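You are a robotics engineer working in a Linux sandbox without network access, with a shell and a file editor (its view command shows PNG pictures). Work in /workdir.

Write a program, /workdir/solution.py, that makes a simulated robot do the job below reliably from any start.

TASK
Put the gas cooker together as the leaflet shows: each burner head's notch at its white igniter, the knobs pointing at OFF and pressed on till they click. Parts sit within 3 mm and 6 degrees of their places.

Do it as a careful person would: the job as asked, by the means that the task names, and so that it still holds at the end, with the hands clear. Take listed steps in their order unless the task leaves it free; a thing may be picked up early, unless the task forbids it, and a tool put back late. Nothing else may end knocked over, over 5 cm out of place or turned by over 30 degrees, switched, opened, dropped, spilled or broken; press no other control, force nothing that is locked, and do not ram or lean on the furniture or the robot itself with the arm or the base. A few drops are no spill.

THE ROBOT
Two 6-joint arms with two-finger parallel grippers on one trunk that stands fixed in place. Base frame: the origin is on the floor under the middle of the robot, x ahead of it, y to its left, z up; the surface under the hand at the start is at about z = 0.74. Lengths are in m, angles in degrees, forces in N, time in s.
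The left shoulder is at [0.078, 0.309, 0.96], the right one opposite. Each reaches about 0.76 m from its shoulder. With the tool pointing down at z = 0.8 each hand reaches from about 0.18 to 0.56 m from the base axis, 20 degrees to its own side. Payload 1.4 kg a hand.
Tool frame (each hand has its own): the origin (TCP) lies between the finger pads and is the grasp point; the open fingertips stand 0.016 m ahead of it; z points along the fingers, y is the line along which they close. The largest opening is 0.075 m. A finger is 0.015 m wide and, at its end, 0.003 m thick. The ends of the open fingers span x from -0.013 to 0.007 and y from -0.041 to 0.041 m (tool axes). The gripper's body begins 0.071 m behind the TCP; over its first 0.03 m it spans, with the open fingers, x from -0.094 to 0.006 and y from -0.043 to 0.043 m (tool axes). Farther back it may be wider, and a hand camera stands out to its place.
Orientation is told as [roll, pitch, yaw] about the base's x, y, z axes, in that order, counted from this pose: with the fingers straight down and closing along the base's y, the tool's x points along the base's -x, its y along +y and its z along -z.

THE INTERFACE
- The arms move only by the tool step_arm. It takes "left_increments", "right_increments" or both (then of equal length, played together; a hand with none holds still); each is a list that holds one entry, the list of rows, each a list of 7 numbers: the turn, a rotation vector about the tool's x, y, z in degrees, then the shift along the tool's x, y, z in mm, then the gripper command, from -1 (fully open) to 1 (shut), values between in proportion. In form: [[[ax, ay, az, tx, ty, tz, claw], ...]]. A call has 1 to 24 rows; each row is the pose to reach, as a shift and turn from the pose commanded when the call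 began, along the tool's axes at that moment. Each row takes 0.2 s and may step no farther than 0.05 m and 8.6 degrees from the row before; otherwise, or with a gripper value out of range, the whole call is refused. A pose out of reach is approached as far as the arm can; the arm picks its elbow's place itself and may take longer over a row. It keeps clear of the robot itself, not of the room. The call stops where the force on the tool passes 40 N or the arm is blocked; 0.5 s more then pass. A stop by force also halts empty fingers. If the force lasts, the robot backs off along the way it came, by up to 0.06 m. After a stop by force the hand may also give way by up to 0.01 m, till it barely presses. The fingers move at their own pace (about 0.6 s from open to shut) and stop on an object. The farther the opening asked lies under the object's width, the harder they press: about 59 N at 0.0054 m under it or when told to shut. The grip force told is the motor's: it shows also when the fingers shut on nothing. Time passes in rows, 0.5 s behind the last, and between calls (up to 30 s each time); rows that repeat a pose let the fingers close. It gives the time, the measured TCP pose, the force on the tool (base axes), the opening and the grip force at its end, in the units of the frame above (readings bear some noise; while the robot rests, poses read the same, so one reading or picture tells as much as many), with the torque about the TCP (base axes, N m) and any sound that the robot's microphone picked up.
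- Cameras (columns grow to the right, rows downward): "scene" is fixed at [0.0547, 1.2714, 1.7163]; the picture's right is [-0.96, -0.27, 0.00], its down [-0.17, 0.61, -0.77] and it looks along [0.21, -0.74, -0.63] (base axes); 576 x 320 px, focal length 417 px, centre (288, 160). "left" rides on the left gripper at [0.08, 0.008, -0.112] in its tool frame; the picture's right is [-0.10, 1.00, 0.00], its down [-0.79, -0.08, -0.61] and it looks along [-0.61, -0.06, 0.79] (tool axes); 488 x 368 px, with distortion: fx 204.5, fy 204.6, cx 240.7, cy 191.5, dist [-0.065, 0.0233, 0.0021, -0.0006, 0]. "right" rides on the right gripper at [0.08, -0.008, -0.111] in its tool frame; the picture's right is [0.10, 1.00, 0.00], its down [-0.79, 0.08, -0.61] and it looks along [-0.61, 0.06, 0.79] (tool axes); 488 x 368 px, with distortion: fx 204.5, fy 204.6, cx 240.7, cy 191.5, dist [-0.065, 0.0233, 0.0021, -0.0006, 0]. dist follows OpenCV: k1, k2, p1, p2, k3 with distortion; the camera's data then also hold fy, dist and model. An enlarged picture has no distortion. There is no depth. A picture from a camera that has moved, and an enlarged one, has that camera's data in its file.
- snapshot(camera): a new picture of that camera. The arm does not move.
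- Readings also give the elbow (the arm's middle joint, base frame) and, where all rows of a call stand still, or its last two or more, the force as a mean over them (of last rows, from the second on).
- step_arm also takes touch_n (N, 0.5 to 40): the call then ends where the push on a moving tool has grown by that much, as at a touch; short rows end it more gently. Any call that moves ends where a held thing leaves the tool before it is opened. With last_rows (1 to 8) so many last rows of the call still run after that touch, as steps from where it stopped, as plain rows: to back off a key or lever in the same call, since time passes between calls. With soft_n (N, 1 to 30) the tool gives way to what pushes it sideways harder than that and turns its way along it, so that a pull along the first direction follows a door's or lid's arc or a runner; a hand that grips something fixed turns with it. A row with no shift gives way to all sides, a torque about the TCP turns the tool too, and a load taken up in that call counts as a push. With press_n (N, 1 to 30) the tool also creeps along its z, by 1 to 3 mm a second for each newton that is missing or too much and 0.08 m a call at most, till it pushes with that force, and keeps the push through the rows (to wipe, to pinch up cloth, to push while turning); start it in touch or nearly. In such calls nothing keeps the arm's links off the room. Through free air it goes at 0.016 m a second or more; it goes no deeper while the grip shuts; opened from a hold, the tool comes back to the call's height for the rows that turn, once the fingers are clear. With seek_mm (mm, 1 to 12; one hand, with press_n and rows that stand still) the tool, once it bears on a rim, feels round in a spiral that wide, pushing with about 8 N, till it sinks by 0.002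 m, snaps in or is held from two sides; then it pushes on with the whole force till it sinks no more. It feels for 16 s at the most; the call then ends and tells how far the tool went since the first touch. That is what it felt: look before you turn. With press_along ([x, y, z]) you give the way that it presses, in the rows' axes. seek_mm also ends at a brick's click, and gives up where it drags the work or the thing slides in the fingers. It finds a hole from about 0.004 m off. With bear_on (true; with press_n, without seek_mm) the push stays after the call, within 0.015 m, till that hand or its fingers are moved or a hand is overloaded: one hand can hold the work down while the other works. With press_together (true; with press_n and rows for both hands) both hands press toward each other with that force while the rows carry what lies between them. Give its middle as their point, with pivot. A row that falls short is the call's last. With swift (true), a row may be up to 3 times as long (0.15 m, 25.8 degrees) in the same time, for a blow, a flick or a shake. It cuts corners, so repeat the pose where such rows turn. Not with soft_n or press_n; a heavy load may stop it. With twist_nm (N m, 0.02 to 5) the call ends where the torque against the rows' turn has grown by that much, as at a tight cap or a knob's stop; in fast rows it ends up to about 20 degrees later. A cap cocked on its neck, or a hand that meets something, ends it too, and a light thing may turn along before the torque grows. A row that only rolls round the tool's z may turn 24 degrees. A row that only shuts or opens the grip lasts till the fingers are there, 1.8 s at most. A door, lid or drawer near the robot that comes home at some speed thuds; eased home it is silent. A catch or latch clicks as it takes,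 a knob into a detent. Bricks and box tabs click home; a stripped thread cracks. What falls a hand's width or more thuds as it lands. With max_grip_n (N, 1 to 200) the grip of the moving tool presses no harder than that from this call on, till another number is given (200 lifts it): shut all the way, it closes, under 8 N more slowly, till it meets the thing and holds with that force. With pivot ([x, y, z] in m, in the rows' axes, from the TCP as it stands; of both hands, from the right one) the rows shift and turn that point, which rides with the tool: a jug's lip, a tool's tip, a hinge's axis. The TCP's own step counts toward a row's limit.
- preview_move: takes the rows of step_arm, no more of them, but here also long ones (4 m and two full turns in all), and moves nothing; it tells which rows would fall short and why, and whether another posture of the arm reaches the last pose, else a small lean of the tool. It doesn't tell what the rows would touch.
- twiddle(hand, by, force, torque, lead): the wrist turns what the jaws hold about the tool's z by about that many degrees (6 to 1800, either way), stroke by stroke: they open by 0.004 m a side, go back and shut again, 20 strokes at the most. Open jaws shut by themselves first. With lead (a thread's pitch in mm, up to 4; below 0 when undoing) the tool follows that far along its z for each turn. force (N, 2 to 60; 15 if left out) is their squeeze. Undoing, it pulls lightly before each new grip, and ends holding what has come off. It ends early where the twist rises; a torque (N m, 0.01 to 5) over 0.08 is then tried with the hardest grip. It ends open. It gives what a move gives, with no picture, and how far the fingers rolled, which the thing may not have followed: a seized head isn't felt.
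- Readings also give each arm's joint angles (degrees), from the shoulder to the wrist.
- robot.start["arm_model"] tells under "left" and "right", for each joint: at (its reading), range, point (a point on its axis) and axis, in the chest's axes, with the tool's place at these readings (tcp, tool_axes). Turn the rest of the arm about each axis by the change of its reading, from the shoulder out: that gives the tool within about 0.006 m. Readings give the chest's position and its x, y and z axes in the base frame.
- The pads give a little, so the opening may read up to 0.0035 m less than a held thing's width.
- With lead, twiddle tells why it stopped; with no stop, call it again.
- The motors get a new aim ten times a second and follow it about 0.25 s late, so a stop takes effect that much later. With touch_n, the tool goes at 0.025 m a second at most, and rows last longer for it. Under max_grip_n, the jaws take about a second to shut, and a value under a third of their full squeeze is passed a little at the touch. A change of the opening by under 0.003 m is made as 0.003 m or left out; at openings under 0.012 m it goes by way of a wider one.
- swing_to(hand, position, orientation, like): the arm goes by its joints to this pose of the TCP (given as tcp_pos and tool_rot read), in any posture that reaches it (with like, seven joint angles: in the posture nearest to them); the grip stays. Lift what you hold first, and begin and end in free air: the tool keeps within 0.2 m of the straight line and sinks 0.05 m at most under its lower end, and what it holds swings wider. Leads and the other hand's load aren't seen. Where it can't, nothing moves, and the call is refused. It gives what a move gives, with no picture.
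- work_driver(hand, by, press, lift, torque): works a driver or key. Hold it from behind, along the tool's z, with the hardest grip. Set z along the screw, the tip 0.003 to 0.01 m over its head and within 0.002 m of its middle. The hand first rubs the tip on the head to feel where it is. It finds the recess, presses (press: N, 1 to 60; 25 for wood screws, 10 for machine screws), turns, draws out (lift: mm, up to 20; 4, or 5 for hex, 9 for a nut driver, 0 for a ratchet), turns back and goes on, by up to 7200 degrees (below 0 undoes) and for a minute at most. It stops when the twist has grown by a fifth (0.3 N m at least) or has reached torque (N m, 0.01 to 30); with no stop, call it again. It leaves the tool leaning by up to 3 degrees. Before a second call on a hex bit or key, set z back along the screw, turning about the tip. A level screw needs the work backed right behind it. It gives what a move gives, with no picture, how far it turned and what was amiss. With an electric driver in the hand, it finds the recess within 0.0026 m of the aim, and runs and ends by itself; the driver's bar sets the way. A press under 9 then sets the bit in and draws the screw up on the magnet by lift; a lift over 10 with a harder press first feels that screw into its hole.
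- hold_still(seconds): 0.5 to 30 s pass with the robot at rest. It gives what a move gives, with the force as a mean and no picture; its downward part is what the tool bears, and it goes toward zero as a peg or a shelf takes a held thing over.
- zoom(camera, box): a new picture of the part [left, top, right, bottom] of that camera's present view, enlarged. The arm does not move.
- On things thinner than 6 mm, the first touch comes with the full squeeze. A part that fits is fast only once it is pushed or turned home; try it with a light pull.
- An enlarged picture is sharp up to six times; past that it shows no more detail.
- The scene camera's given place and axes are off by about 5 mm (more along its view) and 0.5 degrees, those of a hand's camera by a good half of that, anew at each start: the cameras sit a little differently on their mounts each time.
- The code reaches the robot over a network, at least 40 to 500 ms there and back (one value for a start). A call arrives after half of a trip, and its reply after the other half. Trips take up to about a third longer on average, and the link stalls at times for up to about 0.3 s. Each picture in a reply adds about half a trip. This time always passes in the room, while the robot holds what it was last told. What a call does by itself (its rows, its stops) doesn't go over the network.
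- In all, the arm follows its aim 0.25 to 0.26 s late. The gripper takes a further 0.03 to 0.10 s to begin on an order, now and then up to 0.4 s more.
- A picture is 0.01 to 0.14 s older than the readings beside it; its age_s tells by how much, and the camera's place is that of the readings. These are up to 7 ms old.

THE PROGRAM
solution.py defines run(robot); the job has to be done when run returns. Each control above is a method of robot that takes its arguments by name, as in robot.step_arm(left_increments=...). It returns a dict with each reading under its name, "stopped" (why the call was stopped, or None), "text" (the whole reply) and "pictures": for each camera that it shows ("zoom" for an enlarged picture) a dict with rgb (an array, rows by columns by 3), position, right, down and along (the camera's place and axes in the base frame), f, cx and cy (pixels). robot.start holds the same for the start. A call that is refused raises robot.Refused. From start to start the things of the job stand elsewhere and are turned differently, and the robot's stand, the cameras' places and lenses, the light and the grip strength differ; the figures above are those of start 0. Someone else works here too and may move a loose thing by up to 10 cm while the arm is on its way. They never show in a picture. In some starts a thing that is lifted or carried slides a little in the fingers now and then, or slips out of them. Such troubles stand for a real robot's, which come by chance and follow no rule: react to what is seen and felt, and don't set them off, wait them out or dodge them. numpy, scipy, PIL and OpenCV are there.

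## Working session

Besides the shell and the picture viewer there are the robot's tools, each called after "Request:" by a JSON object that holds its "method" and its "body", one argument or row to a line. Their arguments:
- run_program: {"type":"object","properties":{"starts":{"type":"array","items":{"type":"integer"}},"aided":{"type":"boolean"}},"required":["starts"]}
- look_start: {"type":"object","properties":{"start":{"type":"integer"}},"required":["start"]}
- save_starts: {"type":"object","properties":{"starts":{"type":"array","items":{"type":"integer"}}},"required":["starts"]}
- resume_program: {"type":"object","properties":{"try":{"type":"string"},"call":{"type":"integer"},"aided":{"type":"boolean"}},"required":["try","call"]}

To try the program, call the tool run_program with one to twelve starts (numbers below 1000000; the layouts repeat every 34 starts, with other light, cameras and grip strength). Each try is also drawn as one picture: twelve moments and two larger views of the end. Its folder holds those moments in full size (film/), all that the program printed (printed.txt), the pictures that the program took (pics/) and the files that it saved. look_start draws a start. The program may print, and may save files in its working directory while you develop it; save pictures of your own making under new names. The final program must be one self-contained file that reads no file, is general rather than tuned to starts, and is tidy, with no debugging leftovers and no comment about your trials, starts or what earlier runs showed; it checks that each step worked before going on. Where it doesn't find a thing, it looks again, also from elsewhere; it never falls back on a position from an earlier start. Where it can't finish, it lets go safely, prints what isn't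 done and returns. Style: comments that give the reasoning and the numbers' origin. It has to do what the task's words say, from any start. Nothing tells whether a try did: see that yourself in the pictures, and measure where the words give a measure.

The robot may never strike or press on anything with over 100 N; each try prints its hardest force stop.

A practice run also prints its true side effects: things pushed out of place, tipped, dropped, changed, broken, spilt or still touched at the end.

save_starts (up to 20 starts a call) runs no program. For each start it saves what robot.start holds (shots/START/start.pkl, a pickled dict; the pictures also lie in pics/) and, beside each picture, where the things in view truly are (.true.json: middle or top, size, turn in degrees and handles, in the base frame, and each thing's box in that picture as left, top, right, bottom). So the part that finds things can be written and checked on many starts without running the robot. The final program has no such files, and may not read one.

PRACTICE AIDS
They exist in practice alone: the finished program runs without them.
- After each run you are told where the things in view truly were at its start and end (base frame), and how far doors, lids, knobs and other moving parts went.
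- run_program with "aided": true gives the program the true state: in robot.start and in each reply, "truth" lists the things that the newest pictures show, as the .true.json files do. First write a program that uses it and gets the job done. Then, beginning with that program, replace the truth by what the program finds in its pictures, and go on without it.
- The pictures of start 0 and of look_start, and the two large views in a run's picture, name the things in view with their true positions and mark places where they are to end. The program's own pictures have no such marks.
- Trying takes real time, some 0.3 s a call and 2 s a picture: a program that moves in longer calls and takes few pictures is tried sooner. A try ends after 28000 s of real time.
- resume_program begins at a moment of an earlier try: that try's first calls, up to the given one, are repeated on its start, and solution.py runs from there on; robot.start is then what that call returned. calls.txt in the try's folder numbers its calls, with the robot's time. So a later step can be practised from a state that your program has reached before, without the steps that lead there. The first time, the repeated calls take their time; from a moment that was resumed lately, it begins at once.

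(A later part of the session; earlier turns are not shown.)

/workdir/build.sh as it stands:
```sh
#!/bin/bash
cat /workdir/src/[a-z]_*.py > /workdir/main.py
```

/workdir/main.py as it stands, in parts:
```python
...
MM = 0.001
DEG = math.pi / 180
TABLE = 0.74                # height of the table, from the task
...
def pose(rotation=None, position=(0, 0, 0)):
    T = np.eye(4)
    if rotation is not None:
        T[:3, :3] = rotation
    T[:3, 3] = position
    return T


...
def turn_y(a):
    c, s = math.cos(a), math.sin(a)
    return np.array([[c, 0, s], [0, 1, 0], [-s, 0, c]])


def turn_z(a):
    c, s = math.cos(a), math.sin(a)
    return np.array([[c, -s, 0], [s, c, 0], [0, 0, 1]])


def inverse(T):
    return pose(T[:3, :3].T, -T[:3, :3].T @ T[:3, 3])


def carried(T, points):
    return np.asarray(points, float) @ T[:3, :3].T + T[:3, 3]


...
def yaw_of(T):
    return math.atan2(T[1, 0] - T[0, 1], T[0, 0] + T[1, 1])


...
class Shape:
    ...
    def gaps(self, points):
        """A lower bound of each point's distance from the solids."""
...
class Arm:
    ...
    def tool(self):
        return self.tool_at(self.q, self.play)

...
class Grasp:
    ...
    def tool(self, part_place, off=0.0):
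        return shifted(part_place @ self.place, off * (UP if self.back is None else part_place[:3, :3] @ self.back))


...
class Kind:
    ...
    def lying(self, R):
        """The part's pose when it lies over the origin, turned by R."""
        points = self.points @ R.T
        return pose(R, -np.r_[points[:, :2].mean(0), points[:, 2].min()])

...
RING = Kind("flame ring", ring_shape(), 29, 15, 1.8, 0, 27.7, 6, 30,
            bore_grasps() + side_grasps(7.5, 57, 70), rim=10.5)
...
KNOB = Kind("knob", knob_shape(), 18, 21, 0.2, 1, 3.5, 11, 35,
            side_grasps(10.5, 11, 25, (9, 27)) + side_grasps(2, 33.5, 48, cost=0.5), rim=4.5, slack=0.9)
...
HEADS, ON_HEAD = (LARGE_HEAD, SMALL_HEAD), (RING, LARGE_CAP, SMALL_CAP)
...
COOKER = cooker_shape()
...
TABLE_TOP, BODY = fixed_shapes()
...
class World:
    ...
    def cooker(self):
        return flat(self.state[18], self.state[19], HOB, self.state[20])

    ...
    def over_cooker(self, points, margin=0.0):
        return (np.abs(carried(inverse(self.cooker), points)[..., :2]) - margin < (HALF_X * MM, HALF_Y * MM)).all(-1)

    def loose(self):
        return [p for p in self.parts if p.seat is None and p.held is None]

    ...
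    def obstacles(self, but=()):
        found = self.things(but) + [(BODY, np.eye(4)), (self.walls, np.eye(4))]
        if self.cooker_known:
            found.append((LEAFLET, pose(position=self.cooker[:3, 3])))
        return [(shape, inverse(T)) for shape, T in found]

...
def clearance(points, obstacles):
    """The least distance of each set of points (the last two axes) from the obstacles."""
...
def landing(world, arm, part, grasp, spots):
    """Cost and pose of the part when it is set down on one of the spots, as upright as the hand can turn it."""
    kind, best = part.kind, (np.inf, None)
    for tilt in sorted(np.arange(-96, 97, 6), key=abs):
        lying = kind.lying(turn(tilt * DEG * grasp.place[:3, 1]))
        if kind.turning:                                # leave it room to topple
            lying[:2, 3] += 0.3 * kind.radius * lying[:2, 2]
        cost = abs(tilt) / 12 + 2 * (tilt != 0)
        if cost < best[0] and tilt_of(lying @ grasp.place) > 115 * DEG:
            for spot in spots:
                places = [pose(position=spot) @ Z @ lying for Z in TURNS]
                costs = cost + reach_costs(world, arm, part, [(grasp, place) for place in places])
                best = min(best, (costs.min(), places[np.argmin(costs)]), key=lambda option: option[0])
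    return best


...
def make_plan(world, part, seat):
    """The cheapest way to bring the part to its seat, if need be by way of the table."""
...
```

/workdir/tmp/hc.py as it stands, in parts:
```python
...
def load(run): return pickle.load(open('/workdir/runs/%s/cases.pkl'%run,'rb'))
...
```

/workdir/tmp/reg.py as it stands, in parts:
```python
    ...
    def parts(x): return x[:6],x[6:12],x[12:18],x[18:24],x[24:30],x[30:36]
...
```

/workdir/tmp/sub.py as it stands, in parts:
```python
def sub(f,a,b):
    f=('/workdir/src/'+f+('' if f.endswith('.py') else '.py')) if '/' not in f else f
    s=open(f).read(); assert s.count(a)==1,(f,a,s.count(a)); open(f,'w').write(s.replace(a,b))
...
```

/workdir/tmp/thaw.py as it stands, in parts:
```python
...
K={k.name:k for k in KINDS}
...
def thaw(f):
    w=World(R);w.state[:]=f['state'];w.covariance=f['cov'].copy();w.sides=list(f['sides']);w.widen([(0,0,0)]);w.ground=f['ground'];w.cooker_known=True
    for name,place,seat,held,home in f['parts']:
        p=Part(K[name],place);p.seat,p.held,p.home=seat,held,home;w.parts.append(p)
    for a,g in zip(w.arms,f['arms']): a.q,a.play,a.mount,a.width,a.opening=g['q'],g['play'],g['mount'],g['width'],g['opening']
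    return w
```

```bash
cd /workdir && cat src/e_kinds.py; ls -t tmp/*.py | head -60 | tr '\n' ' '; grep -l righting_plan tmp/*.py *.py | tr '\n' ' '; cat harness.py
```

```text
# ---------------------------------------------------------------- the parts

HEADINGS = 36                                           # grasps are tried every 10 degrees
ANY = range(HEADINGS)
TURNS = [flat(0, 0, 0, step * 2 * math.pi / HEADINGS) for step in ANY]
AT_IGNITER = [k for k in ANY if not 4 <= k % 18 <= 14]  # a finger within 40 degrees of a head's notch
ARMS = range(0, HEADINGS, HEADINGS // 4)                # along the arms of a pan support
BETWEEN_ARMS = [k for k in ANY if 3 <= k % 9 <= 6]


class Grasp:
    """The tool's pose in the part's frame, and the way the fingers come off it.

    back: that way, in the part's frame; None for straight up in the room;
    span, opening: the fingers' width on the part and on the way to it;
    steps: the headings at which it can be used;
    swing: how the part moves, in its own frame, as the fingers shut on it."""

    def __init__(self, place, back, cost, span, opening, steps=ANY, swing=np.eye(4)):
        self.place, self.back, self.cost, self.steps, self.swing = place, back, cost, steps, swing
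        self.span, self.opening = span, opening

    def turned(self, step):
        Z = TURNS[step]
        return Grasp(Z @ self.place, Z[:3, :3] @ self.back, self.cost, self.span, self.opening,
                     swing=Z @ self.swing @ Z.T)

    def fits(self, width):
        """Whether shut fingers at this width hold the part as meant; their pads give by up to 3.5 mm."""
        return abs(width - self.span) < 3.5 * MM and width > MM

    def tool(self, part_place, off=0.0):
        return shifted(part_place @ self.place, off * (UP if self.back is None else part_place[:3, :3] @ self.back))


def pinch(lean):
    """The tool's pose with upright pads whose deepest point is at the origin."""
    R = hand_down(0, lean * DEG)
    pad = R @ (0.25 + 4.5 * np.clip(lean / 30, -1, 1), 0, 16)       # a little inside the fingertip's lower corner
    lowest = min((R @ (x, 0, z))[2] for x, z, _ in FINGER[:2])
    return pose(R, np.array([-pad[0], 0, -lowest]) * MM)


def side_grasps(depth, span, opening, steps=ANY, at=(0, 0), cost=0.0, leans=(-25, -12, 0, 12, 24, 34, 42, 48)):
    """The pads upright, the fingertips reaching down to `depth` (mm over the part's foot).

    Leaning about the closing line leaves the part level; leaning out adds to the arm's reach, and
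    leaning in keeps the camera off the robot's platform."""
    return [Grasp(shifted(pinch(lean), np.array([*at, depth]) * MM), UP, cost + 0.3 * (lean / 30) ** 2,
                  span * MM, opening * MM, steps) for lean in leans]


def wall_grasps(slope=41.5, radius=60.3, depth=7):
    """The tray's wall between the pads, the fingers sloping as it does."""
    grasps = []
    sloped = hand_down(0, slope * DEG)
    for roll in (-90, 90):
        for lean in (-12, 0, 12):
            R = sloped @ turn_z(roll * DEG) @ turn_y(-lean * DEG)
            tip = np.array([-radius, 0, depth + abs(lean) / 12]) * MM
            grasps.append(Grasp(pose(R, tip - R @ (0, 0, TIP[2])), -sloped[:, 2], abs(lean) / 60, 4 * MM, 13 * MM))
    return grasps


def bore_grasps():
    """For a flame ring where the wide open hand does not fit: one finger in its bore."""
    return [g for side in (-1, 1) for g in side_grasps(9.5, 18.5, 32, ANY, (0, side * 19.5), 2, (-8, 6, 20))]


def post_grasps():
    """For a pan support at the end of the reach: its nearest post, also askew, so that it swings round."""
    grasps = []
    for skew in (0, -13, 13, -26, 26, -37, 37):
        for g in side_grasps(45, 3, 22, ARMS, (-68, 0), 0.3 + abs(skew) / 20, (44, 50, 55, 60)):
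            g.swing = flat(-73 * MM, 0, 0, skew * DEG) @ flat(73 * MM, 0, 0)
            grasps.append(g)
    return grasps


def turning_grasps(at, span, leans, steps):
    """For a pan support that has turned over: the hand leans so far that it comes from outside or from the foot.

    The fingertips reach 6.5 mm past the point `at`, with the camera on either side."""
    rotations = [hand_down(0, lean * DEG) @ turn_z(roll) for lean in leans for roll in (0, math.pi)]
    return [Grasp(pose(R, np.array(at) * MM + R[:, 2] * (6.5 * MM - TIP[2])), -R[:, 2], 1, span * MM, 22 * MM, steps)
            for R in rotations]


class Kind:
    """What holds for all parts of one sort; lengths are given in mm.

    weight: in N, by how far the joints yield to it;
    folds: how many turns about its axis look alike, 0 for a round part;
    seated: the height of its foot over the top sheet when it is home, `yaw` its turn there;
    entry, hover: how far above that it begins to go on, and is clear of everything at its seat;
    rim: how high over its foot the fingers can span it, however it lies; 0 where it is too wide;
    turning: the grasps for a wide part that has turned over;
    slack: how far beside its seat it may be and still slide in;
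    barred: the headings of grasps with which it cannot be put on."""

    def __init__(self, name, shape, radius, height, weight, folds, seated, entry, hover, grasps,
                 rim=0, turning=(), yaw=0, slack=1.4, barred=()):
        self.name, self.shape, self.weight, self.folds, self.grasps = name, shape, weight, folds, grasps
        self.turning, self.yaw, self.barred = list(turning), yaw * DEG, list(barred)
        self.radius, self.height, self.seated, self.entry, self.hover, self.rim, self.slack = (
            v * MM for v in (radius, height, seated, entry, hover, rim, slack))
        self.members = [(shape, np.eye(4))]
        self.turns = range(0, HEADINGS, HEADINGS // folds if folds else 1)
        ring = [turn_z(a) @ (self.radius, 0, 0) for a in np.arange(0, 360, 20) * DEG]
        self.points = np.array([p * k + z * UP for p in ring for k, z in ((1, 0), (0.5, 0), (1, self.height))])

    def way_off(self, grasp):
        """How far back from the grasp the fingertips are 6 mm over the part's top, or clear of one that topples."""
        if grasp.back is None or grasp.back[2] < 0.5:
            return self.radius + 12 * MM
        return (self.height + 6 * MM - carried(grasp.place, TIP)[2]) / grasp.back[2]

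    def lying(self, R):
        """The part's pose when it lies over the origin, turned by R."""
        points = self.points @ R.T
        return pose(R, -np.r_[points[:, :2].mean(0), points[:, 2].min()])

    @cached_property
    def attitudes(self):
        """How it may lie after a fall, in steps that an outline's fit can bridge; the flat trays only lean."""
        step, most = math.pi / (8 if self.rim else 16), math.pi if self.rim or self.turning else 56 * DEG
        spins = (0, 60, 120) if self.shape.fillets else (0,)        # a handle looks different as it turns
        return [self.lying(turn_z(a) @ turn_y(tilt) @ turn_z(self.yaw + spin * DEG))
                for tilt in np.arange(0, most + step / 2, step)
                for a in np.linspace(0, 2 * math.pi, max(1, round(2 * math.pi * math.sin(tilt) / step)), endpoint=False)
                for spin in spins]


TRAY = Kind("tray", tray_shape(), 68, 14, 1.0, 0, 0, 6, 45, wall_grasps())
LARGE_HEAD = Kind("large head", head_shape(29, 19.15, 5.27, 14.4), 29, 26, 1.7, 1, 7.7, 12.5, 38,
                  side_grasps(13, 57, 70), rim=19.5, barred=AT_IGNITER)
SMALL_HEAD = Kind("small head", head_shape(23, 14.15, 4.2, 10.4), 23, 26, 0.85, 1, 7.7, 12.5, 38,
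                  side_grasps(13, 45, 58), rim=19.5, barred=AT_IGNITER)
RING = Kind("flame ring", ring_shape(), 29, 15, 1.8, 0, 27.7, 6, 30,
            bore_grasps() + side_grasps(7.5, 57, 70), rim=10.5)
LARGE_CAP = Kind("large cap", cap_shape(29.5, 11.5), 29.5, 14, 1.3, 0, 36.7, 5, 30, side_grasps(6, 57.5, 70), rim=9)
SMALL_CAP = Kind("small cap", cap_shape(23.5, 12.5), 23.5, 14, 0.75, 0, 27.7, 5, 30, side_grasps(6, 45.5, 58), rim=9)
SUPPORT = Kind("pan support", support_shape(), 78, 59, 1.85, 4, 0, 14, 60,
               side_grasps(45, 3, 22, ARMS, (-54, 0)) + side_grasps(45, 3, 22, ARMS, (54, 0)) + post_grasps(),
               turning=turning_grasps((-75, 0, 44), 3, (70, 85, 100, 115, 128), ARMS)
               + turning_grasps((0, -71, 4), 3.5, (125, 140, 220, 235), BETWEEN_ARMS), yaw=45)
SUPPORT.points = np.vstack([SUPPORT.points * (73 / 78, 73 / 78, 12 / 59)]           # ring and posts
                           + [carried(TURNS[k], (78 * MM, 0, z * MM)) for k in ARMS for z in (0, 59)])
KNOB = Kind("knob", knob_shape(), 18, 21, 0.2, 1, 3.5, 11, 35,
            side_grasps(10.5, 11, 25, (9, 27)) + side_grasps(2, 33.5, 48, cost=0.5), rim=4.5, slack=0.9)
KNOB.points = np.vstack([KNOB.points * (1, 1, 9 / 21), KNOB.points * (5.65 / 18, 16.5 / 18, 1)])  # skirt and handle

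# The leaflet's steps in their order; within a step the order is free.
STEPS = ([(TRAY, LARGE), (TRAY, SMALL)], [(LARGE_HEAD, LARGE), (SMALL_HEAD, SMALL)], [(RING, LARGE)],
         [(LARGE_CAP, LARGE), (SMALL_CAP, SMALL)], [(SUPPORT, LARGE), (SUPPORT, SMALL)],
         [(KNOB, SPINDLES[0]), (KNOB, SPINDLES[1])])
WANTED = [kind for step in STEPS for kind, _ in step]
KINDS = list(dict.fromkeys(WANTED))
HEADS, ON_HEAD = (LARGE_HEAD, SMALL_HEAD), (RING, LARGE_CAP, SMALL_CAP)


class Part:
    def __init__(self, kind, place):
        self.kind = kind
        self.place = place                              # in the room, while it lies loose
        self.home = self.seat = None                    # in the cooker's frame, once it is on: as meant, as seen
        self.held = None                                # in the tool's frame, while it is carried
        self.grasp = None
        self.picture = None                             # the last view of it on its seat, and its pose in there
        self.turn_known = not kind.folds                # whether its notch, line or arms have been seen


tmp/e68.py tmp/e.py tmp/e67.py tmp/prof.py tmp/mkseq.py tmp/rel.py tmp/roll2.py tmp/roll.py tmp/hid.py tmp/main_v41.py tmp/slots2.py tmp/slots.py tmp/e66.py tmp/unwrap.py tmp/e65.py tmp/ext3.py tmp/e64.py tmp/ext2.py tmp/ext.py tmp/seat2.py tmp/seat.py tmp/main_v37.py tmp/one.py tmp/small.py tmp/e63.py tmp/widec.py tmp/e62.py tmp/e61.py tmp/wide.py tmp/t62.py tmp/e60.py tmp/t61.py tmp/t60.py tmp/e59.py tmp/hshow.py tmp/htab.py tmp/main_v35.py tmp/t23.py tmp/e58.py tmp/sub.py tmp/t22.py tmp/t21.py tmp/t20.py tmp/t19.py tmp/t18.py tmp/t17.py tmp/t16.py tmp/t15.py tmp/t14.py tmp/t13.py tmp/t12.py tmp/main_v33.py tmp/e57.py tmp/dq.py tmp/e56.py tmp/main_v32.py tmp/e55.py tmp/e54.py tmp/hid3.py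 tmp/t11.py tmp/e40.py tmp/e41.py tmp/main_v31.py tmp/main_v32.py tmp/main_v33.py tmp/main_v35.py tmp/main_v37.py tmp/main_v41.py main.py solution.py """Dev-only: logs every fit with an overlay picture."""
import sys,pickle,time,inspect,os
sys.path[:0]=['/workdir','/workdir/tmp']
import main
from main import *
np.set_printoptions(precision=2,suppress=True,linewidth=200)
NAMES={'burner tray':TRAY,'large burner head':LARGE_HEAD,'small burner head':SMALL_HEAD,'brass flame ring':RING,'large burner cap':LARGE_CAP,'small burner cap':SMALL_CAP,'pan support':SUPPORT,'control knob':KNOB}
LOG=[];N=[0];LAST=[None]
def v6(x): return '[%.1f %.1f %.1f|%.1f %.1f %.1f]'%(*(x[:3]/MM),*(x[3:]/DEG))
_init=View.__init__
def init(self,p): _init(self,p);self.pic={k:v for k,v in p.items()}
View.__init__=init
def overlay(view,members,T,blockers,name):
    im=cv2.resize(np.ascontiguousarray(view.pic['rgb'][...,::-1]),None,fx=1,fy=1)
    rows=view.outline(members,T,blockers,6)
    if len(rows):
        _,px,nm,_=view.across(rows,T);o,s=view.edges(px,nm,2)
        for p,oo,ss in zip(px,o,s): im[int(p[1]+.5),int(p[0]+.5)]=(0,255,0) if ss>.25 and abs(oo)<1 else (0,0,255)
    cv2.putText(im,name,(3,12),0,.45,(0,255,255),1)
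    os.makedirs('ov',exist_ok=True);cv2.imwrite('ov/%s.png'%name.split()[0],im)
depth=[0]
def wrap(fn,name):
    def f(*a,**k):
        depth[0]+=1
        try: s=fn(*a,**k)
        finally: depth[0]-=1
        if depth[0]==0:
            b=inspect.signature(fn).bind(*a,**k);b.apply_defaults();A=b.arguments
            views=A.get('views') or [A['view']];members=A.get('members') or A['kind'].members
            who=sys._getframe(1).f_code.co_name;N[0]+=1
            tag='%03d_%s %s q%.2f k%.2f'%(N[0],who,A['kind'].name if 'kind' in A else '',s.quality,s.keyed)
            if not (who in('see_cooker','see_dial') and name=='search' and s.quality>.55) and who not in QUIET: print('    ',tag,v6(between(A['prior'],s.place)))
            overlay(views[-1],members,s.place,A['blockers'],tag)
            LOG.append(dict(n=N[0],who=who,kind=A['kind'].name if 'kind' in A else None,pics=[v.pic for v in views],place=s.place,prior=A['prior'],members=members,blockers=A['blockers'],quality=s.quality,keyed=s.keyed,cov=s.covariance,doubt=A['doubt'],
               arms=[dict(q=a.q.copy(),play=a.play,mount=a.mount,eye=a.eye,width=a.width) for a in LAST[0].arms] if LAST[0] else None,cooker=LAST[0].cooker))
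        return s
    return f
QUIET=set()
for n in('fit','search','locate'): setattr(main,n,wrap(getattr(main,n),n))
_w=World.__init__
def winit(self,robot): _w(self,robot);LAST[0]=self
World.__init__=winit
_note=Arm.note
def note(self,reply):
    _note(self,reply)
    t=reply.get('text','')
    extra=[l for l in t.split('\n') if l and not l.startswith(('time:','left_','right_','chest'))]
    if hasattr(self,'lens') and (reply.get('stopped') or 'out of reach' in t or 'leant' in t or any(w in t.lower() for w in('click','thud','crack','sound','heard'))): print('    !!',reply.get('time'),reply.get('stopped'),[e[:200] for e in extra])
Arm.note=note
_send=Arm.send
def send(self,aims,**k):
    r=_send(self,aims,**k);lag=(aims[-1]-self.q)/DEG
    if np.abs(lag).max()>2.2 and not k: print('    lag',lag,'q',self.q/DEG,[l[:300] for l in self.reply['text'].split('\n') if l and not l.startswith(('time:','left_','right_','chest'))])
    return r
Arm.send=send
MOVES=[]
_follow=Arm.follow
def follow(self,path,speed=.15,free=True,push=0.0):
    q0=self.q.copy() ;lag=self.lag.copy();_follow(self,path,speed,free,push)
    MOVES.append(dict(arm=self.name,q0=q0,path=np.array(path),aim=self.aim,q=self.q.copy(),play=self.play,lag=lag,free=free,load=self.load.kind.name if self.load else None,speed=speed,n=N[0]))
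Arm.follow=follow
def truth_parts(world,robot):
    T=robot.start['truth']
    world.parts=[Part(NAMES[t['name']],flat(*t['centre'][:2],TABLE,t['yaw']*DEG+NAMES[t['name']].yaw)) for t in T if t['name'] in NAMES]
    world.note_ground()
def compare(world,robot):
    T=[t for t in robot.start.get('truth',[]) if t['name'] in NAMES]
    o=[]
    for p in world.parts:
        c=[t for t in T if NAMES[t['name']] is p.kind]
        if c:
            t=min(c,key=lambda t:np.linalg.norm(p.place[:2,3]-t['centre'][:2]));d=(p.place[:2,3]-t['centre'][:2])/MM
            o.append('%s %.0f,%.0f'%(p.kind.name,*d)+(' %.0f'%(((yaw_of(p.place)-p.kind.yaw)/DEG-t['yaw']+180/p.kind.folds)%(360/p.kind.folds)-180/p.kind.folds) if p.kind.folds else ''))
    print('SURVEY',len(world.parts),'; '.join(o))
CASES=[];TRUTH=[None];PIC=[None]
def freeze(world):
    return dict(state=world.state.copy(),cov=world.covariance.copy(),sides=list(world.sides),ground=world.ground,parts=[(q.kind.name,q.place,q.seat,q.held,q.home) for q in world.parts],
        arms=[dict(q=a.q.copy(),play=a.play,mount=a.mount,width=a.width,opening=a.opening) for a in world.arms])
def true_of(kinds):
    return ['%s %s t%.0f'%(NAMES[t['name']].name,t['centre'],t.get('tilt',-1)) for t in TRUTH[0] or [] if NAMES.get(t['name']) in kinds]
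_pic=Arm.picture
def pic(self,*a,**k):
    v=_pic(self,*a,**k);PIC[0]=v.pic;return v
Arm.picture=pic
_cand=Eyes.candidates
def cand(self,arm,target,least):
    fr=freeze(self.world);t0=time.process_time();r=_cand(self,arm,target,least)
    if self.world.ground is not None:
        CASES.append(dict(what='cand',world=fr,arm=arm.name,args=(target,least),pic=PIC[0],truth=TRUTH[0],n=N[0]))
        print('  tile',arm.name,target,' '.join('%s:%.2f@%.2f,%.2f,%.2f'%(c[1].name.replace(' ','_'),c[0],*c[2]) for c in r[:4]),len(r),'cpu %.0f'%(time.process_time()-t0),'TRUE',true_of(self.missing()))
    return r
Eyes.candidates=cand
_id=Eyes.identify
def ident(self,arm,guess,where):
    n=len(LOG);m=len(self.world.parts);fr=freeze(self.world);_id(self,arm,guess,where);new=self.world.parts[-1] if len(self.world.parts)>m else None
    if self.world.ground is not None:
        CASES.append(dict(what='id',world=fr,arm=arm.name,args=(guess.name,where),pic=PIC[0],truth=TRUTH[0],n=n+1))
        ls=sorted([l for l in LOG[n:] if l['kind']],key=lambda l:-l['quality'])[:3]
        print('    id',guess.name,where,' '.join('%d %s:%.2f/%.2f/t%.0f'%(l['n'],l['kind'].replace(' ','_'),l['quality'],l['keyed'],tilt_of(arm.eye@l['place'])/DEG) for l in ls),'->',
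              '%s %s tilt %.0f'%(new.kind.name,carried(new.place,new.kind.height/2*UP).round(3).tolist(),tilt_of(new.place)/DEG) if new else None)
Eyes.identify=ident
QUIET.update({'set_mount','scan_for_cooker','identify','<dictcomp>','<listcomp>','look_for_new'})
U=np.array([MM]*3+[DEG]*3);SEAT=[None];PLANS=[]
def around(cls,name,before=None,after=None):
    fn=getattr(cls,name)
    def f(*a,**k):
        if before: before(*a,**k)
        r=fn(*a,**k)
        if after: after(r,*a,**k)
        return r
    setattr(cls,name,f)
def now(): return max(a.reply['time'] for a in LAST[0].arms)
def plan_after(p,w,part,seat):
    PLANS.append(dict(world=freeze(w),part=w.parts.index(part),seat=seat));pickle.dump(PLANS,open('plans.pkl','wb'))
    if p.arm is None: return print(part.kind.name,'NO PLAN')
    print(part.kind.name,p.arm.name,'cost %.1f lean %.0f span %.0f swing %.0f'%(p.cost,math.acos(-p.grasp.tool(part.place)[2,2])/DEG,p.grasp.span/MM,yaw_of(p.grasp.swing)/DEG),'from',part.place[:3,3].round(3).tolist(),'tilt %.0f'%(tilt_of(part.place)/DEG),'via %s'%p.spot[:2,3] if p.spot is not None else 'ASIDE' if p.seat is None else '','t=%.0f'%now())
around(main,'make_plan',after=plan_after)
def pick_after(r,job,part,arm,g):
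    print('   held',v6(between(inverse(g.place),part.held)),'width %.1f'%(arm.width/MM)) if r else print('   NOT THERE')
around(Job,'pick',after=pick_after)
around(Arm,'hold',before=lambda a,p: p and print('   at',v6(between(p.grasp.place,inverse(p.held)))))
around(Arm,'may_go',after=lambda r,*a: print('   may_go',r))
around(Job,'put_on',before=lambda j,a,s: SEAT.__setitem__(0,s))
around(Arm,'hold',before=lambda a,p: p is None and print('   release',a.load.kind.name,a.load.place[:3,3].round(3).tolist(),'tilt %.0f'%(tilt_of(a.load.place)/DEG),'lean %.0f'%(math.acos(-a.tool[2,2])/DEG)) if p is None and (a.load.seat is None) else None)
around(Job,'put_down',before=lambda j,a,s=None: SEAT.__setitem__(0,None))
around(Job,'inspect',before=lambda j: print('INSPECT t=%.0f'%now()))
DROP=dict(p=0.0);DROPPED=set();RNG=[None]
_travel=main.travel
def travel(world,arm,goal):
    # practice only: let the part go on the way, to get parts that lie anyhow
    part=arm.load
    if part and SEAT[0] is not None and sys._getframe(1).f_code.co_name=='put_on':
        key=(part.kind.name,round(SEAT[0][0,3],2));rng=RNG[0]
        if key not in DROPPED:
            DROPPED.add(key)
            if rng.random()<DROP['p']*(1 if part.kind.rim else .6):
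                rest(world,world.other(arm));way=find_way(world,arm,goal)
                arm.follow(way[:max(2,int(len(way)*rng.choice([.15,.25,.5,.8,.95])))],.15)
                if part.kind.rim and rng.random()<DROP.get('tilt',.6):
                    with suppress(Trouble):
                        T=raised(arm.tool,.02);lean=math.asin(T[2,0]);a=(rng.uniform(35,75)*DEG)*(-1 if lean<-.3 else 1 if lean>.2 else rng.choice([-1,1]))
                        for k in (1,.7,.4):
                            G=T@pose(turn_y(k*a))
                            if arm.joints(G) is not None and clearance(carried(G,hand_points(OPEN)),world.obstacles()+[(TABLE_TOP,np.eye(4))])>.01:
                                arm.follow([arm.joints(T),arm.joints(G)],.15);break
                print('   TEST DROP',(arm.tool@part.held)[:3,3].round(3).tolist(),'tilt %.0f'%(tilt_of(arm.tool@part.held)/DEG))
                arm.set_fingers(OPEN);arm.follow(arm.line(arm.tool,raised(arm.tool,.01)))
                raise Trouble('test: the held thing left the tool')
    _travel(world,arm,goal)
main.travel=travel
class Spy:
    def __init__(self,r): self._r=r
    def __getattr__(self,k):
        v=getattr(self._r,k)
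        if k not in('zoom','snapshot'): return v
        def f(**a):
            r=v(**a);TRUTH[0]=r.get('truth');return r
        return f
def miss(r,f):
    print('   miss',v6(between(shifted(f.home,-f.shift*turn_z(math.atan2(f.arm.eye[1,2],f.arm.eye[0,2]))[:,0]),f.arm.tool@f.arm.load.held)),*(['d%.1f,%.1f,%.1f'%tuple(f.offset/MM)] if f.kind is KNOB else []))
around(Fitting,'look',after=miss)
around(Eyes,'see_seated',after=lambda r,e,a,p: print('   SEATED',p.kind.name,None if r is None else v6(between(p.seat,r))))
around(main,'turn_by_slots',after=lambda r,h,t: print('   SLOTS',h.kind.name,t.kind.name,None if r is None else '%.1f'%(r/DEG),'slant %.0f/%.0f'%tuple(math.degrees(math.acos(e[2]/np.linalg.norm(e))) for e in (inverse(p.picture[1])[:3,3] for p in (h,t)))))
ROLL={}
_tbs=main.turn_by_slots
def tbs(h,t):
    # practice only: pretend that the head has rolled, to try out the rework
    r=_tbs(h,t);key=(h.kind.name,t.kind.name,any(p.kind is SUPPORT for p in LAST[0].over(h)))
    if ROLL.get(key,0)>0 and r is not None: print('   PRETEND');PRETENDED.add(key);return 5.5*DEG
    return r
PRETENDED=set()
main.turn_by_slots=tbs
around(World,'unseat',after=lambda r,*a: [ROLL.pop(k,0) for k in PRETENDED])
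around(Arm,'press',before=lambda a,f,g: print('   press',f))
around(Arm,'rub',before=lambda *a: print('   rub'))
around(Job,'look_round',after=lambda r,j: (compare(j.world,j.eyes.robot),print('looked t=%.0f'%now())))
def logged(body):
    def run(robot):
        out=open('out.txt','w',buffering=1);old=sys.stdout;sys.stdout=out;t0=time.time()
        RNG[0]=np.random.default_rng(int(abs(sum(robot.start['left_joint angles']))*1000)+DROP.get('seed',0))
        try: body(Spy(robot))
        except BaseException:
            import traceback;traceback.print_exc(file=out);print('EXC',traceback.format_exc()[-300:],file=old)
        finally:
            print('real %.0fs'%(time.time()-t0));sys.stdout=old;print(*[l[:110] for l in open('out.txt').read().split('\n') if re.match(r'Trying anew, as (?!test)|Stopped|Not put|The cooker|real',l)][-6:],sep='\n');pickle.dump(LOG,open('log.pkl','wb'));pickle.dump(MOVES,open('moves.pkl','wb'));pickle.dump(CASES,open('cases.pkl','wb'))
    return run
def flip(job,kind,tilt):
    """practice only: turn a wide part over on the table"""
    w=job.world;best=(np.inf,)
    for part in [p for p in w.loose() if p.kind is kind]:
        for arm in w.arms:
            costs=grasp_costs(w,arm,part,part.place,taking=True);spots=free_spots(w,part,arm,[arm])[:4]
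            for v,step in enumerate(costs.argmin(0)):
                if not costs[step,v]<best[0]: continue
                g=kind.grasps[v].turned(step);r=g.place[:3,3]*(1,1,0);axis=np.cross(r/np.linalg.norm(r),UP)
                ly=kind.lying(turn(tilt*DEG*axis))
                if tilt_of(ly@g.place)<108*DEG: continue
                for s in spots:
                    P=[pose(position=s)@Z@ly for Z in TURNS];c=reach_costs(w,arm,part,[(g,p) for p in P])+costs[step,v]+RNG[0].random(36)
                    if c.min()<best[0]: best=(c.min(),part,arm,g,P[c.argmin()])
    if len(best)==1: return print('NO FLIP')
    _,part,arm,g,P=best;print('FLIP',kind.name,tilt,arm.name,'cost %.1f'%best[0],P[:3,3].round(3))
    if not job.pick(part,arm,g): return
    main.travel(w,arm,raised(P,.02)@inverse(part.held));arm.move(arm.load_to(raised(P,-2*MM)),speed=.04,free=False)
    part.place,part.held=arm.tool@part.held,None;arm.hold(None);arm.set_fingers(.04)
    arm.follow([arm.joints_near(arm.tool@pose(position=(0,0,-k*.02))) for k in range(1,6)],.08,False);w.lose(part)
def flips(robot,todo):
    job=Job(robot);job.look_round();w=job.world
    for kind,tilt in todo:
        try: flip(job,kind,tilt)
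        except Trouble as t: print('flip trouble',t)
        for _ in range(7):
            try:
                for arm in w.arms: job.recover(arm)
                if job.eyes.missing(): job.hunt()
                bad=[p for p in w.loose() if tilt_of(p.place)>10*DEG]
                if not bad: print('RIGHT t=%.0f'%now(),true_of([kind]));break
                job.carry(bad[0],None)
            except Trouble as t: print('Trying anew, as',t)
            except Stuck as t: print('Stopped',t);return job.finish()
    job.finish()
```

```bash
cd /workdir && cat tmp/t11.py; echo ------; cat tmp/t12.py | head -40; echo -----; grep -n "def thaw" -A22 *.py tmp/*.py | head -50; ls runs/05*_start*/plans.pkl runs/04*_start*/plans.pkl 2>/dev/null | wc -l; ls runs/*/plans.pkl | tr '\n' ' ' | cut -c1-3000
```

```text
from t5 import *
for s,n,k in ((10,'large cap',0),(10,'knob',0),(10,'knob',1),(12,'knob',0),(23,'knob',0)):
    w,p,seat=state(s,n,k);print(s,end=' ');show(w,p,seat)
    pl=make_plan(w,p,seat);a=pl.arm;T=pl.grasp.tool(p.place)
    print('     sight',[round(in_sight(p,raised(T,h)@a.mount),2) for h in (0,.03,.07,.12,.17)],'parking',w.parking(w.other(a))[:3,3],'seat' if pl.seat is not None else 'spot')
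------
from t10 import *
def brute2(s,name,nth,depth,opening,hs=5):
    w,part,seat=state(s,name,nth);obs=w.obstacles(but=[part]);E=edges(w,part)
    body=[o for o in obs if o[0] is BODY];rest_=[o for o in obs if o[0] is not BODY]
    H=hand_points(opening*MM);S=solids(opening*MM)
    print(s,name,part.place[:3,3],yaw_of(part.place)/DEG)
    for arm in w.arms:
        for lean in range(-60,61,6):
            res=[]
            for h in range(0,360,hs):
                T=part.place@flat(0,0,0,h*DEG)@shifted(pinch(lean),np.array([0,0,depth])*MM)
                if arm.joints(T,2*DEG) is None or arm.joints(raised(T,.03),2*DEG) is None: continue
                b=min(clearance(carried(raised(T,z),H),body) for z in (0,.015,.03,.05))
                g=min(clearance(carried(raised(T,z),H),rest_) for z in (0,.03))
                r=S.gaps(carried(inverse(T),E)).min()
                t=(carried(T,H)[:,2]-TABLE).min()
                if min(b,g,r)>-.005: res.append((round(min(b,g,r)/MM),h,round(b/MM),round(min(g,r)/MM),round(t/MM),float(round(strain(arm.joints(T)),1))))
            if res: print(arm.name,lean,sorted(res,reverse=True)[:6],len(res))
if __name__=='__main__':
    brute2(8,'large head',0,13,70)
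-----
tmp/thaw.py:10:def thaw(f):
tmp/thaw.py-11-    w=World(R);w.state[:]=f['state'];w.covariance=f['cov'].copy();w.sides=list(f['sides']);w.widen([(0,0,0)]);w.ground=f['ground'];w.cooker_known=True
tmp/thaw.py-12-    for name,place,seat,held,home in f['parts']:
tmp/thaw.py-13-        p=Part(K[name],place);p.seat,p.held,p.home=seat,held,home;w.parts.append(p)
tmp/thaw.py-14-    for a,g in zip(w.arms,f['arms']): a.q,a.play,a.mount,a.width,a.opening=g['q'],g['play'],g['mount'],g['width'],g['opening']
tmp/thaw.py-15-    return w
25
runs/021_start11/plans.pkl runs/021_start12/plans.pkl runs/021_start13/plans.pkl runs/021_start16/plans.pkl runs/021_start23/plans.pkl runs/021_start24/plans.pkl runs/021_start25/plans.pkl runs/021_start4/plans.pkl runs/021_start5/plans.pkl runs/021_start6/plans.pkl runs/021_start8/plans.pkl runs/023_start11/plans.pkl runs/023_start13/plans.pkl runs/023_start14/plans.pkl runs/023_start18/plans.pkl runs/023_start22/plans.pkl runs/023_start23/plans.pkl runs/023_start25/plans.pkl runs/023_start27/plans.pkl runs/023_start29/plans.pkl runs/023_start30/plans.pkl runs/023_start5/plans.pkl runs/023_start7/plans.pkl runs/029_start1/plans.pkl runs/029_start11/plans.pkl runs/029_start12/plans.pkl runs/029_start14/plans.pkl runs/029_start16/plans.pkl runs/029_start2/plans.pkl runs/029_start23/plans.pkl runs/029_start24/plans.pkl runs/029_start3/plans.pkl runs/029_start5/plans.pkl runs/029_start8/plans.pkl runs/029_start9/plans.pkl runs/031_start37/plans.pkl runs/031_start38/plans.pkl runs/031_start40/plans.pkl runs/031_start42/plans.pkl runs/031_start44/plans.pkl runs/031_start46/plans.pkl runs/031_start47/plans.pkl runs/031_start53/plans.pkl runs/031_start54/plans.pkl runs/031_start57/plans.pkl runs/031_start58/plans.pkl runs/031_start59/plans.pkl runs/032_start49/plans.pkl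 runs/032_start51/plans.pkl runs/032_start55/plans.pkl runs/032_start60/plans.pkl runs/032_start61/plans.pkl runs/032_start65/plans.pkl runs/032_start76/plans.pkl runs/032_start78/plans.pkl runs/032_start80/plans.pkl runs/032_start87/plans.pkl runs/032_start88/plans.pkl runs/032_start91/plans.pkl runs/033_start110/plans.pkl runs/033_start68/plans.pkl runs/033_start69/plans.pkl runs/033_start70/plans.pkl runs/033_start73/plans.pkl runs/033_start75/plans.pkl runs/033_start77/plans.pkl runs/033_start79/plans.pkl runs/033_start82/plans.pkl runs/033_start84/plans.pkl runs/033_start86/plans.pkl runs/033_start90/plans.pkl runs/035_start113/plans.pkl runs/035_start115/plans.pkl runs/035_start120/plans.pkl runs/035_start125/plans.pkl runs/035_start127/plans.pkl runs/035_start130/plans.pkl runs/035_start131/plans.pkl runs/035_start132/plans.pkl runs/035_start134/plans.pkl runs/035_start135/plans.pkl runs/035_start141/plans.pkl runs/035_start144/plans.pkl runs/036_start0/plans.pkl runs/036_start1/plans.pkl runs/036_start130/plans.pkl runs/036_start132/plans.pkl runs/036_start2/plans.pkl runs/036_start3/plans.pkl runs/039_start149/plans.pkl runs/039_start153/plans.pkl runs/039_start159/plans.pkl runs/039_start161/plans.pkl runs/040_start169/plans.pkl runs/040_start170/plans.pkl runs/040_start171/plans.pkl runs/040_start172/plans.pkl runs/040_start173/plans.pkl runs/040_start174/plans.pkl runs/040_start175/plans.pkl runs/040_start176/plans.pkl runs/040_start177/plans.pkl runs/040_start178/plans.pkl runs/040_start179/plans.pkl runs/040_start180/plans.pkl runs/042_start182/plans.pkl runs/042_start184/plans.pkl runs/042_start188/plans.pkl runs/050_start197/plans.pkl runs/050_start205/plans.pkl runs/050_s
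```

```bash
cd /workdir && cp main.py tmp/main_v51.py && rm -rf tmp/src_v51 && cp -r src tmp/src_v51 && head -10 tmp/thaw.py && cat > tmp/mc.py <<'E'
"""mc.py seed n : how often is there no plan for a part that has landed upside down near where it was taken"""
from thaw import *
import glob,time,pickle,sys
import main
def cases(seed,n):
    rng=np.random.default_rng(seed)
    files=sorted(glob.glob('/workdir/runs/0[45][0]_start*/plans.pkl')+glob.glob('/workdir/runs/039_start*/plans.pkl'))
    allp=[(f,i,p) for f in files for i,p in enumerate(pickle.load(open(f,'rb'))) if K[p['world']['parts'][p['part']][0]].rim]
    while n:
        f,i,p=allp[rng.integers(len(allp))];w=thaw(p['world']);part=w.parts[p['part']];k=part.kind
        if w.over_cooker(part.place[:3,3]): continue
        xy=part.place[:2,3]+rng.normal(0,.05,2)
        tilt=180 if k not in (KNOB,) else rng.choice([180,115,130])
        if k in HEADS: tilt=rng.choice([180,180,45])
        T=pose(position=(*xy,TABLE))@k.lying(turn_z(rng.uniform(0,6.28))@turn_y(tilt*DEG)@turn_z(rng.uniform(0,6.28)))
        pts=carried(T,k.points)
        if pts[:,0].min()<.165 or clearance(pts,[o for o in w.obstacles(but=[part]) if o[0] is not BODY])<1*MM: continue
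        if any(q is not part and q.seat is None and np.linalg.norm(q.place[:2,3]-xy)<q.kind.radius+k.radius for q in w.parts): continue
        part.place=T;n-=1
        yield f.split('/')[-2],w,part,tilt
if __name__=='__main__':
    for j,(f,w,part,tilt) in enumerate(cases(int(sys.argv[1]),int(sys.argv[2]))):
        t=time.process_time();pl=main.make_plan(w,part,None)
        gap=COOKER.gaps(carried(inverse(w.cooker),carried(part.place,part.kind.points))).min()
        print(j,f,part.kind.name,tilt,part.place[:2,3].round(3),'gap %.0f'%(gap/MM),'NONE' if pl.arm is None else 'cost %.1f lean %.0f'%(pl.cost,math.acos(-pl.grasp.tool(part.place)[2,2])/DEG),'cpu %.1f'%(time.process_time()-t),flush=True)
E
export PYTHONPATH=$PYTHONPATH:tmp:.; (timeout 550 python tmp/mc.py 1 60 > tmp/mc1.txt 2>&1 &  timeout 550 python tmp/mc.py 2 60 > tmp/mc2.txt 2>&1; wait); cat tmp/mc1.txt tmp/mc2.txt | wc -l; grep -h NONE tmp/mc[12].txt; tail -3 tmp/mc1.txt
```

```text
import sys,pickle,glob
sys.path[:0]=['/workdir','/workdir/tmp']
import main
from main import *
np.set_printoptions(precision=2,suppress=True,linewidth=200)
K={k.name:k for k in KINDS}
class R:
    start=pickle.load(open(glob.glob('/workdir/shots/*/start.pkl')[0],'rb'))
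    class Refused(Exception): pass
def thaw(f):
120
18 040_start180 knob 115 [0.22 0.16] gap 65 NONE cpu 0.3
25 039_start159 large cap 180 [0.25 0.31] gap 11 NONE cpu 0.5
39 040_start172 knob 130 [0.41 0.2 ] gap 8 NONE cpu 0.2
46 039_start159 knob 115 [0.26 0.29] gap 11 NONE cpu 0.2
57 039_start161 knob 115 [0.34 0.22] gap 91 cost 7.0 lean 2 cpu 3.2
58 039_start153 knob 180 [0.33 0.17] gap 108 cost 10.4 lean 34 cpu 6.3
59 040_start172 flame ring 180 [0.39 0.05] gap 19 cost 10.4 lean 34 cpu 4.2
```

```bash
cd /workdir && cat tmp/mc[12].txt | awk '{for(i=1;i<=NF;i++) if($i=="cost") print $(i+1), $0}' | sort -rn | head -24 | cut -c1-130; grep -c NONE tmp/mc[12].txt
```

```text
18.8 56 040_start177 small head 180 [0.47 0.42] gap 18 cost 18.8 lean 54 cpu 1.5
18.4 6 039_start159 knob 115 [0.26 0.17] gap 28 cost 18.4 lean 14 cpu 0.4
18.3 26 050_start216 small cap 180 [0.26 0.16] gap 19 cost 18.3 lean 54 cpu 1.1
13.5 30 050_start207 small cap 180 [0.43 0.13] gap 5 cost 13.5 lean 34 cpu 2.5
13.0 16 040_start171 knob 130 [0.24 0.16] gap 71 cost 13.0 lean 2 cpu 0.7
12.9 24 040_start177 knob 130 [0.22 0.07] gap 206 cost 12.9 lean 2 cpu 1.4
12.9 10 040_start180 large cap 180 [0.2 0.3] gap 72 cost 12.9 lean 34 cpu 0.7
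12.8 58 039_start159 knob 180 [0.27 0.1 ] gap 14 cost 12.8 lean 54 cpu 2.3
12.4 45 040_start174 knob 115 [0.22 0.16] gap 63 cost 12.4 lean 2 cpu 0.9
11.3 21 050_start227 small cap 180 [ 0.2  -0.05] gap 100 cost 11.3 lean 34 cpu 0.8
11.2 35 040_start170 small cap 180 [0.29 0.08] gap 46 cost 11.2 lean 46 cpu 4.3
10.7 3 050_start227 large head 180 [ 0.24 -0.05] gap 55 cost 10.7 lean 34 cpu 3.4
10.7 2 039_start153 small cap 180 [0.41 0.14] gap 15 cost 10.7 lean 34 cpu 2.9
10.6 5 040_start178 flame ring 180 [0.27 0.06] gap 28 cost 10.6 lean 46 cpu 2.7
10.6 3 040_start179 large head 180 [ 0.3  -0.03] gap 26 cost 10.6 lean 26 cpu 3.3
10.6 15 040_start179 knob 180 [0.22 0.2 ] gap 110 cost 10.6 lean 34 cpu 4.0
10.5 43 040_start180 large head 180 [0.3  0.45] gap 122 cost 10.5 lean 34 cpu 3.5
10.5 40 040_start173 large head 180 [ 0.51 -0.13] gap 14 cost 10.5 lean 34 cpu 1.5
10.5 32 040_start170 flame ring 180 [ 0.27 -0.03] gap 46 cost 10.5 lean 46 cpu 5.3
10.5 30 039_start159 small cap 180 [ 0.25 -0.08] gap 51 cost 10.5 lean 34 cpu 3.3
10.5 21 050_start207 flame ring 180 [ 0.4  -0.03] gap 26 cost 10.5 lean 26 cpu 4.4
10.5 14 050_start208 small cap 180 [0.23 0.15] gap 38 cost 10.5 lean 34 cpu 2.5
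10.4 59 040_start172 flame ring 180 [0.39 0.05] gap 19 cost 10.4 lean 34 cpu 4.2
10.4 58 039_start153 knob 180 [0.33 0.17] gap 108 cost 10.4 lean 34 cpu 6.3
tmp/mc1.txt:1
tmp/mc2.txt:3
```

```bash
cd /workdir && cat tmp/sub.py && cat > tmp/e69.py <<'E'
from sub import *
sub('g_plan','''    """Cost and pose of the part when it is set down on one of the spots, as upright as the hand can turn it."""
    kind, best = part.kind, (np.inf, None)
    for tilt in sorted(np.arange(-96, 97, 6), key=abs):
''','''    """Cost and pose of the part when it is set down on one of the spots, as upright as the hand can turn it.

    Past 96 degrees it falls back, but then it has at least come to a place with room to right it."""
    kind, best = part.kind, (np.inf, None)
    for tilt in sorted([*range(-96, 97, 6), -132, 132, 180], key=abs):
''')
E
export PYTHONPATH=$PYTHONPATH:tmp:.; python tmp/e69.py && ./build.sh && (timeout 560 python tmp/mc.py 1 60 > tmp/mc1b.txt 2>&1 &  timeout 560 python tmp/mc.py 2 60 > tmp/mc2b.txt 2>&1; wait); for i in 1 2; do diff <(sed 's/ cpu.*//' tmp/mc$i.txt) <(sed 's/ cpu.*//' tmp/mc${i}b.txt); done; for f in mc1 mc1b mc2 mc2b; do awk '{s+=$NF} END{print s/NR}' tmp/$f.txt; done
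```

```text
def sub(f,a,b):
    f=('/workdir/src/'+f+('' if f.endswith('.py') else '.py')) if '/' not in f else f
    s=open(f).read(); assert s.count(a)==1,(f,a,s.count(a)); open(f,'w').write(s.replace(a,b))
def between_(f,a,b,new):
    """replace from the start of a up to (not including) b"""
    f=('/workdir/src/'+f+('' if f.endswith('.py') else '.py')) if '/' not in f else f
    s=open(f).read(); assert s.count(a)==1,(f,a,s.count(a)); i=s.index(a); j=s.index(b,i+1) if b else len(s); open(f,'w').write(s[:i]+new+s[j:])
27c27
< 26 050_start216 small cap 180 [0.26 0.16] gap 19 cost 18.3 lean 54
---
> 26 050_start216 small cap 180 [0.26 0.16] gap 19 cost 15.2 lean 6
57c57
< 56 040_start177 small head 180 [0.47 0.42] gap 18 cost 18.8 lean 54
---
> 56 040_start177 small head 180 [0.47 0.42] gap 18 cost 13.7 lean 10
3.19667
5.02667
2.615
4.10667
```

```bash
cd /workdir && cat > tmp/t248.py <<'E'
from thaw import *
import json,time
for n in (301,322,368,414,416):
    j=json.load(open('runs/052_start248/pics/%d_zoom.json'%n));p,a=np.array(j['position']),np.array(j['along']);print(n,(p+a*(.75-p[2])/a[2]).round(3))
P=pickle.load(open('runs/040_start180/plans.pkl','rb'))
w=thaw([p for p in P if p['world']['parts'][p['part']][0]=='flame ring'][0]['world'])
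print(w.cooker[:3,3],yaw_of(w.cooker)/DEG,[(p.kind.name,p.place[:2,3].round(3).tolist()) for p in w.loose()])
ring=[p for p in w.parts if p.kind is RING][0];rng=np.random.default_rng(0)
for x in (.245,.25,.255,.26,.265):
  o=[]
  for y in (.05,.06,.07):
    ring.place=pose(position=(x,y,TABLE))@RING.lying(turn_z(rng.uniform(0,6.3))@turn_y(rng.uniform(176,180)*DEG))
    pl=make_plan(w,ring,None);o.append('NONE' if pl.arm is None else '%.1f/%.0f'%(pl.cost,math.acos(-pl.grasp.tool(ring.place)[2,2])/DEG))
  print(x,o)
E
export PYTHONPATH=$PYTHONPATH:tmp:.; python tmp/t248.py; mkdir -p tmp/old && cp tmp/main_v51.py tmp/old/main.py && sed 's#^from thaw import \*#import sys;sys.path.insert(0,"/workdir/tmp/old");import main\nfrom thaw import *#' tmp/t248.py > tmp/t248o.py && python tmp/t248o.py | tail -5
```

```text
301 [ 0.51 -0.11  0.75]
322 [ 0.34 -0.11  0.75]
368 [0.51 0.12 0.75]
414 [0.51 0.12 0.75]
416 [ 0.37 -0.39  0.75]
[0.42 0.1  0.8 ] -90.55018855825861 [('flame ring', [0.228, 0.032]), ('knob', [0.191, 0.112]), ('large cap', [0.224, 0.254]), ('knob', [0.223, 0.176]), ('small cap', [0.42, -0.176]), ('pan support', [0.507, -0.331]), ('pan support', [0.445, 0.46])]
0.245 ['16.6/22', '16.4/22', '16.4/22']
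0.25 ['17.3/22', '17.2/22', '17.3/22']
0.255 ['15.9/6', '15.9/6', '15.7/6']
0.26 ['17.5/14', '15.3/6', '15.4/6']
0.265 ['16.4/6', '16.3/6', '15.8/6']
0.245 ['NONE', 'NONE', 'NONE']
0.25 ['20.2/46', '20.1/46', '20.5/46']
0.255 ['NONE', 'NONE', 'NONE']
0.26 ['NONE', 'NONE', 'NONE']
0.265 ['NONE', 'NONE', 'NONE']
```

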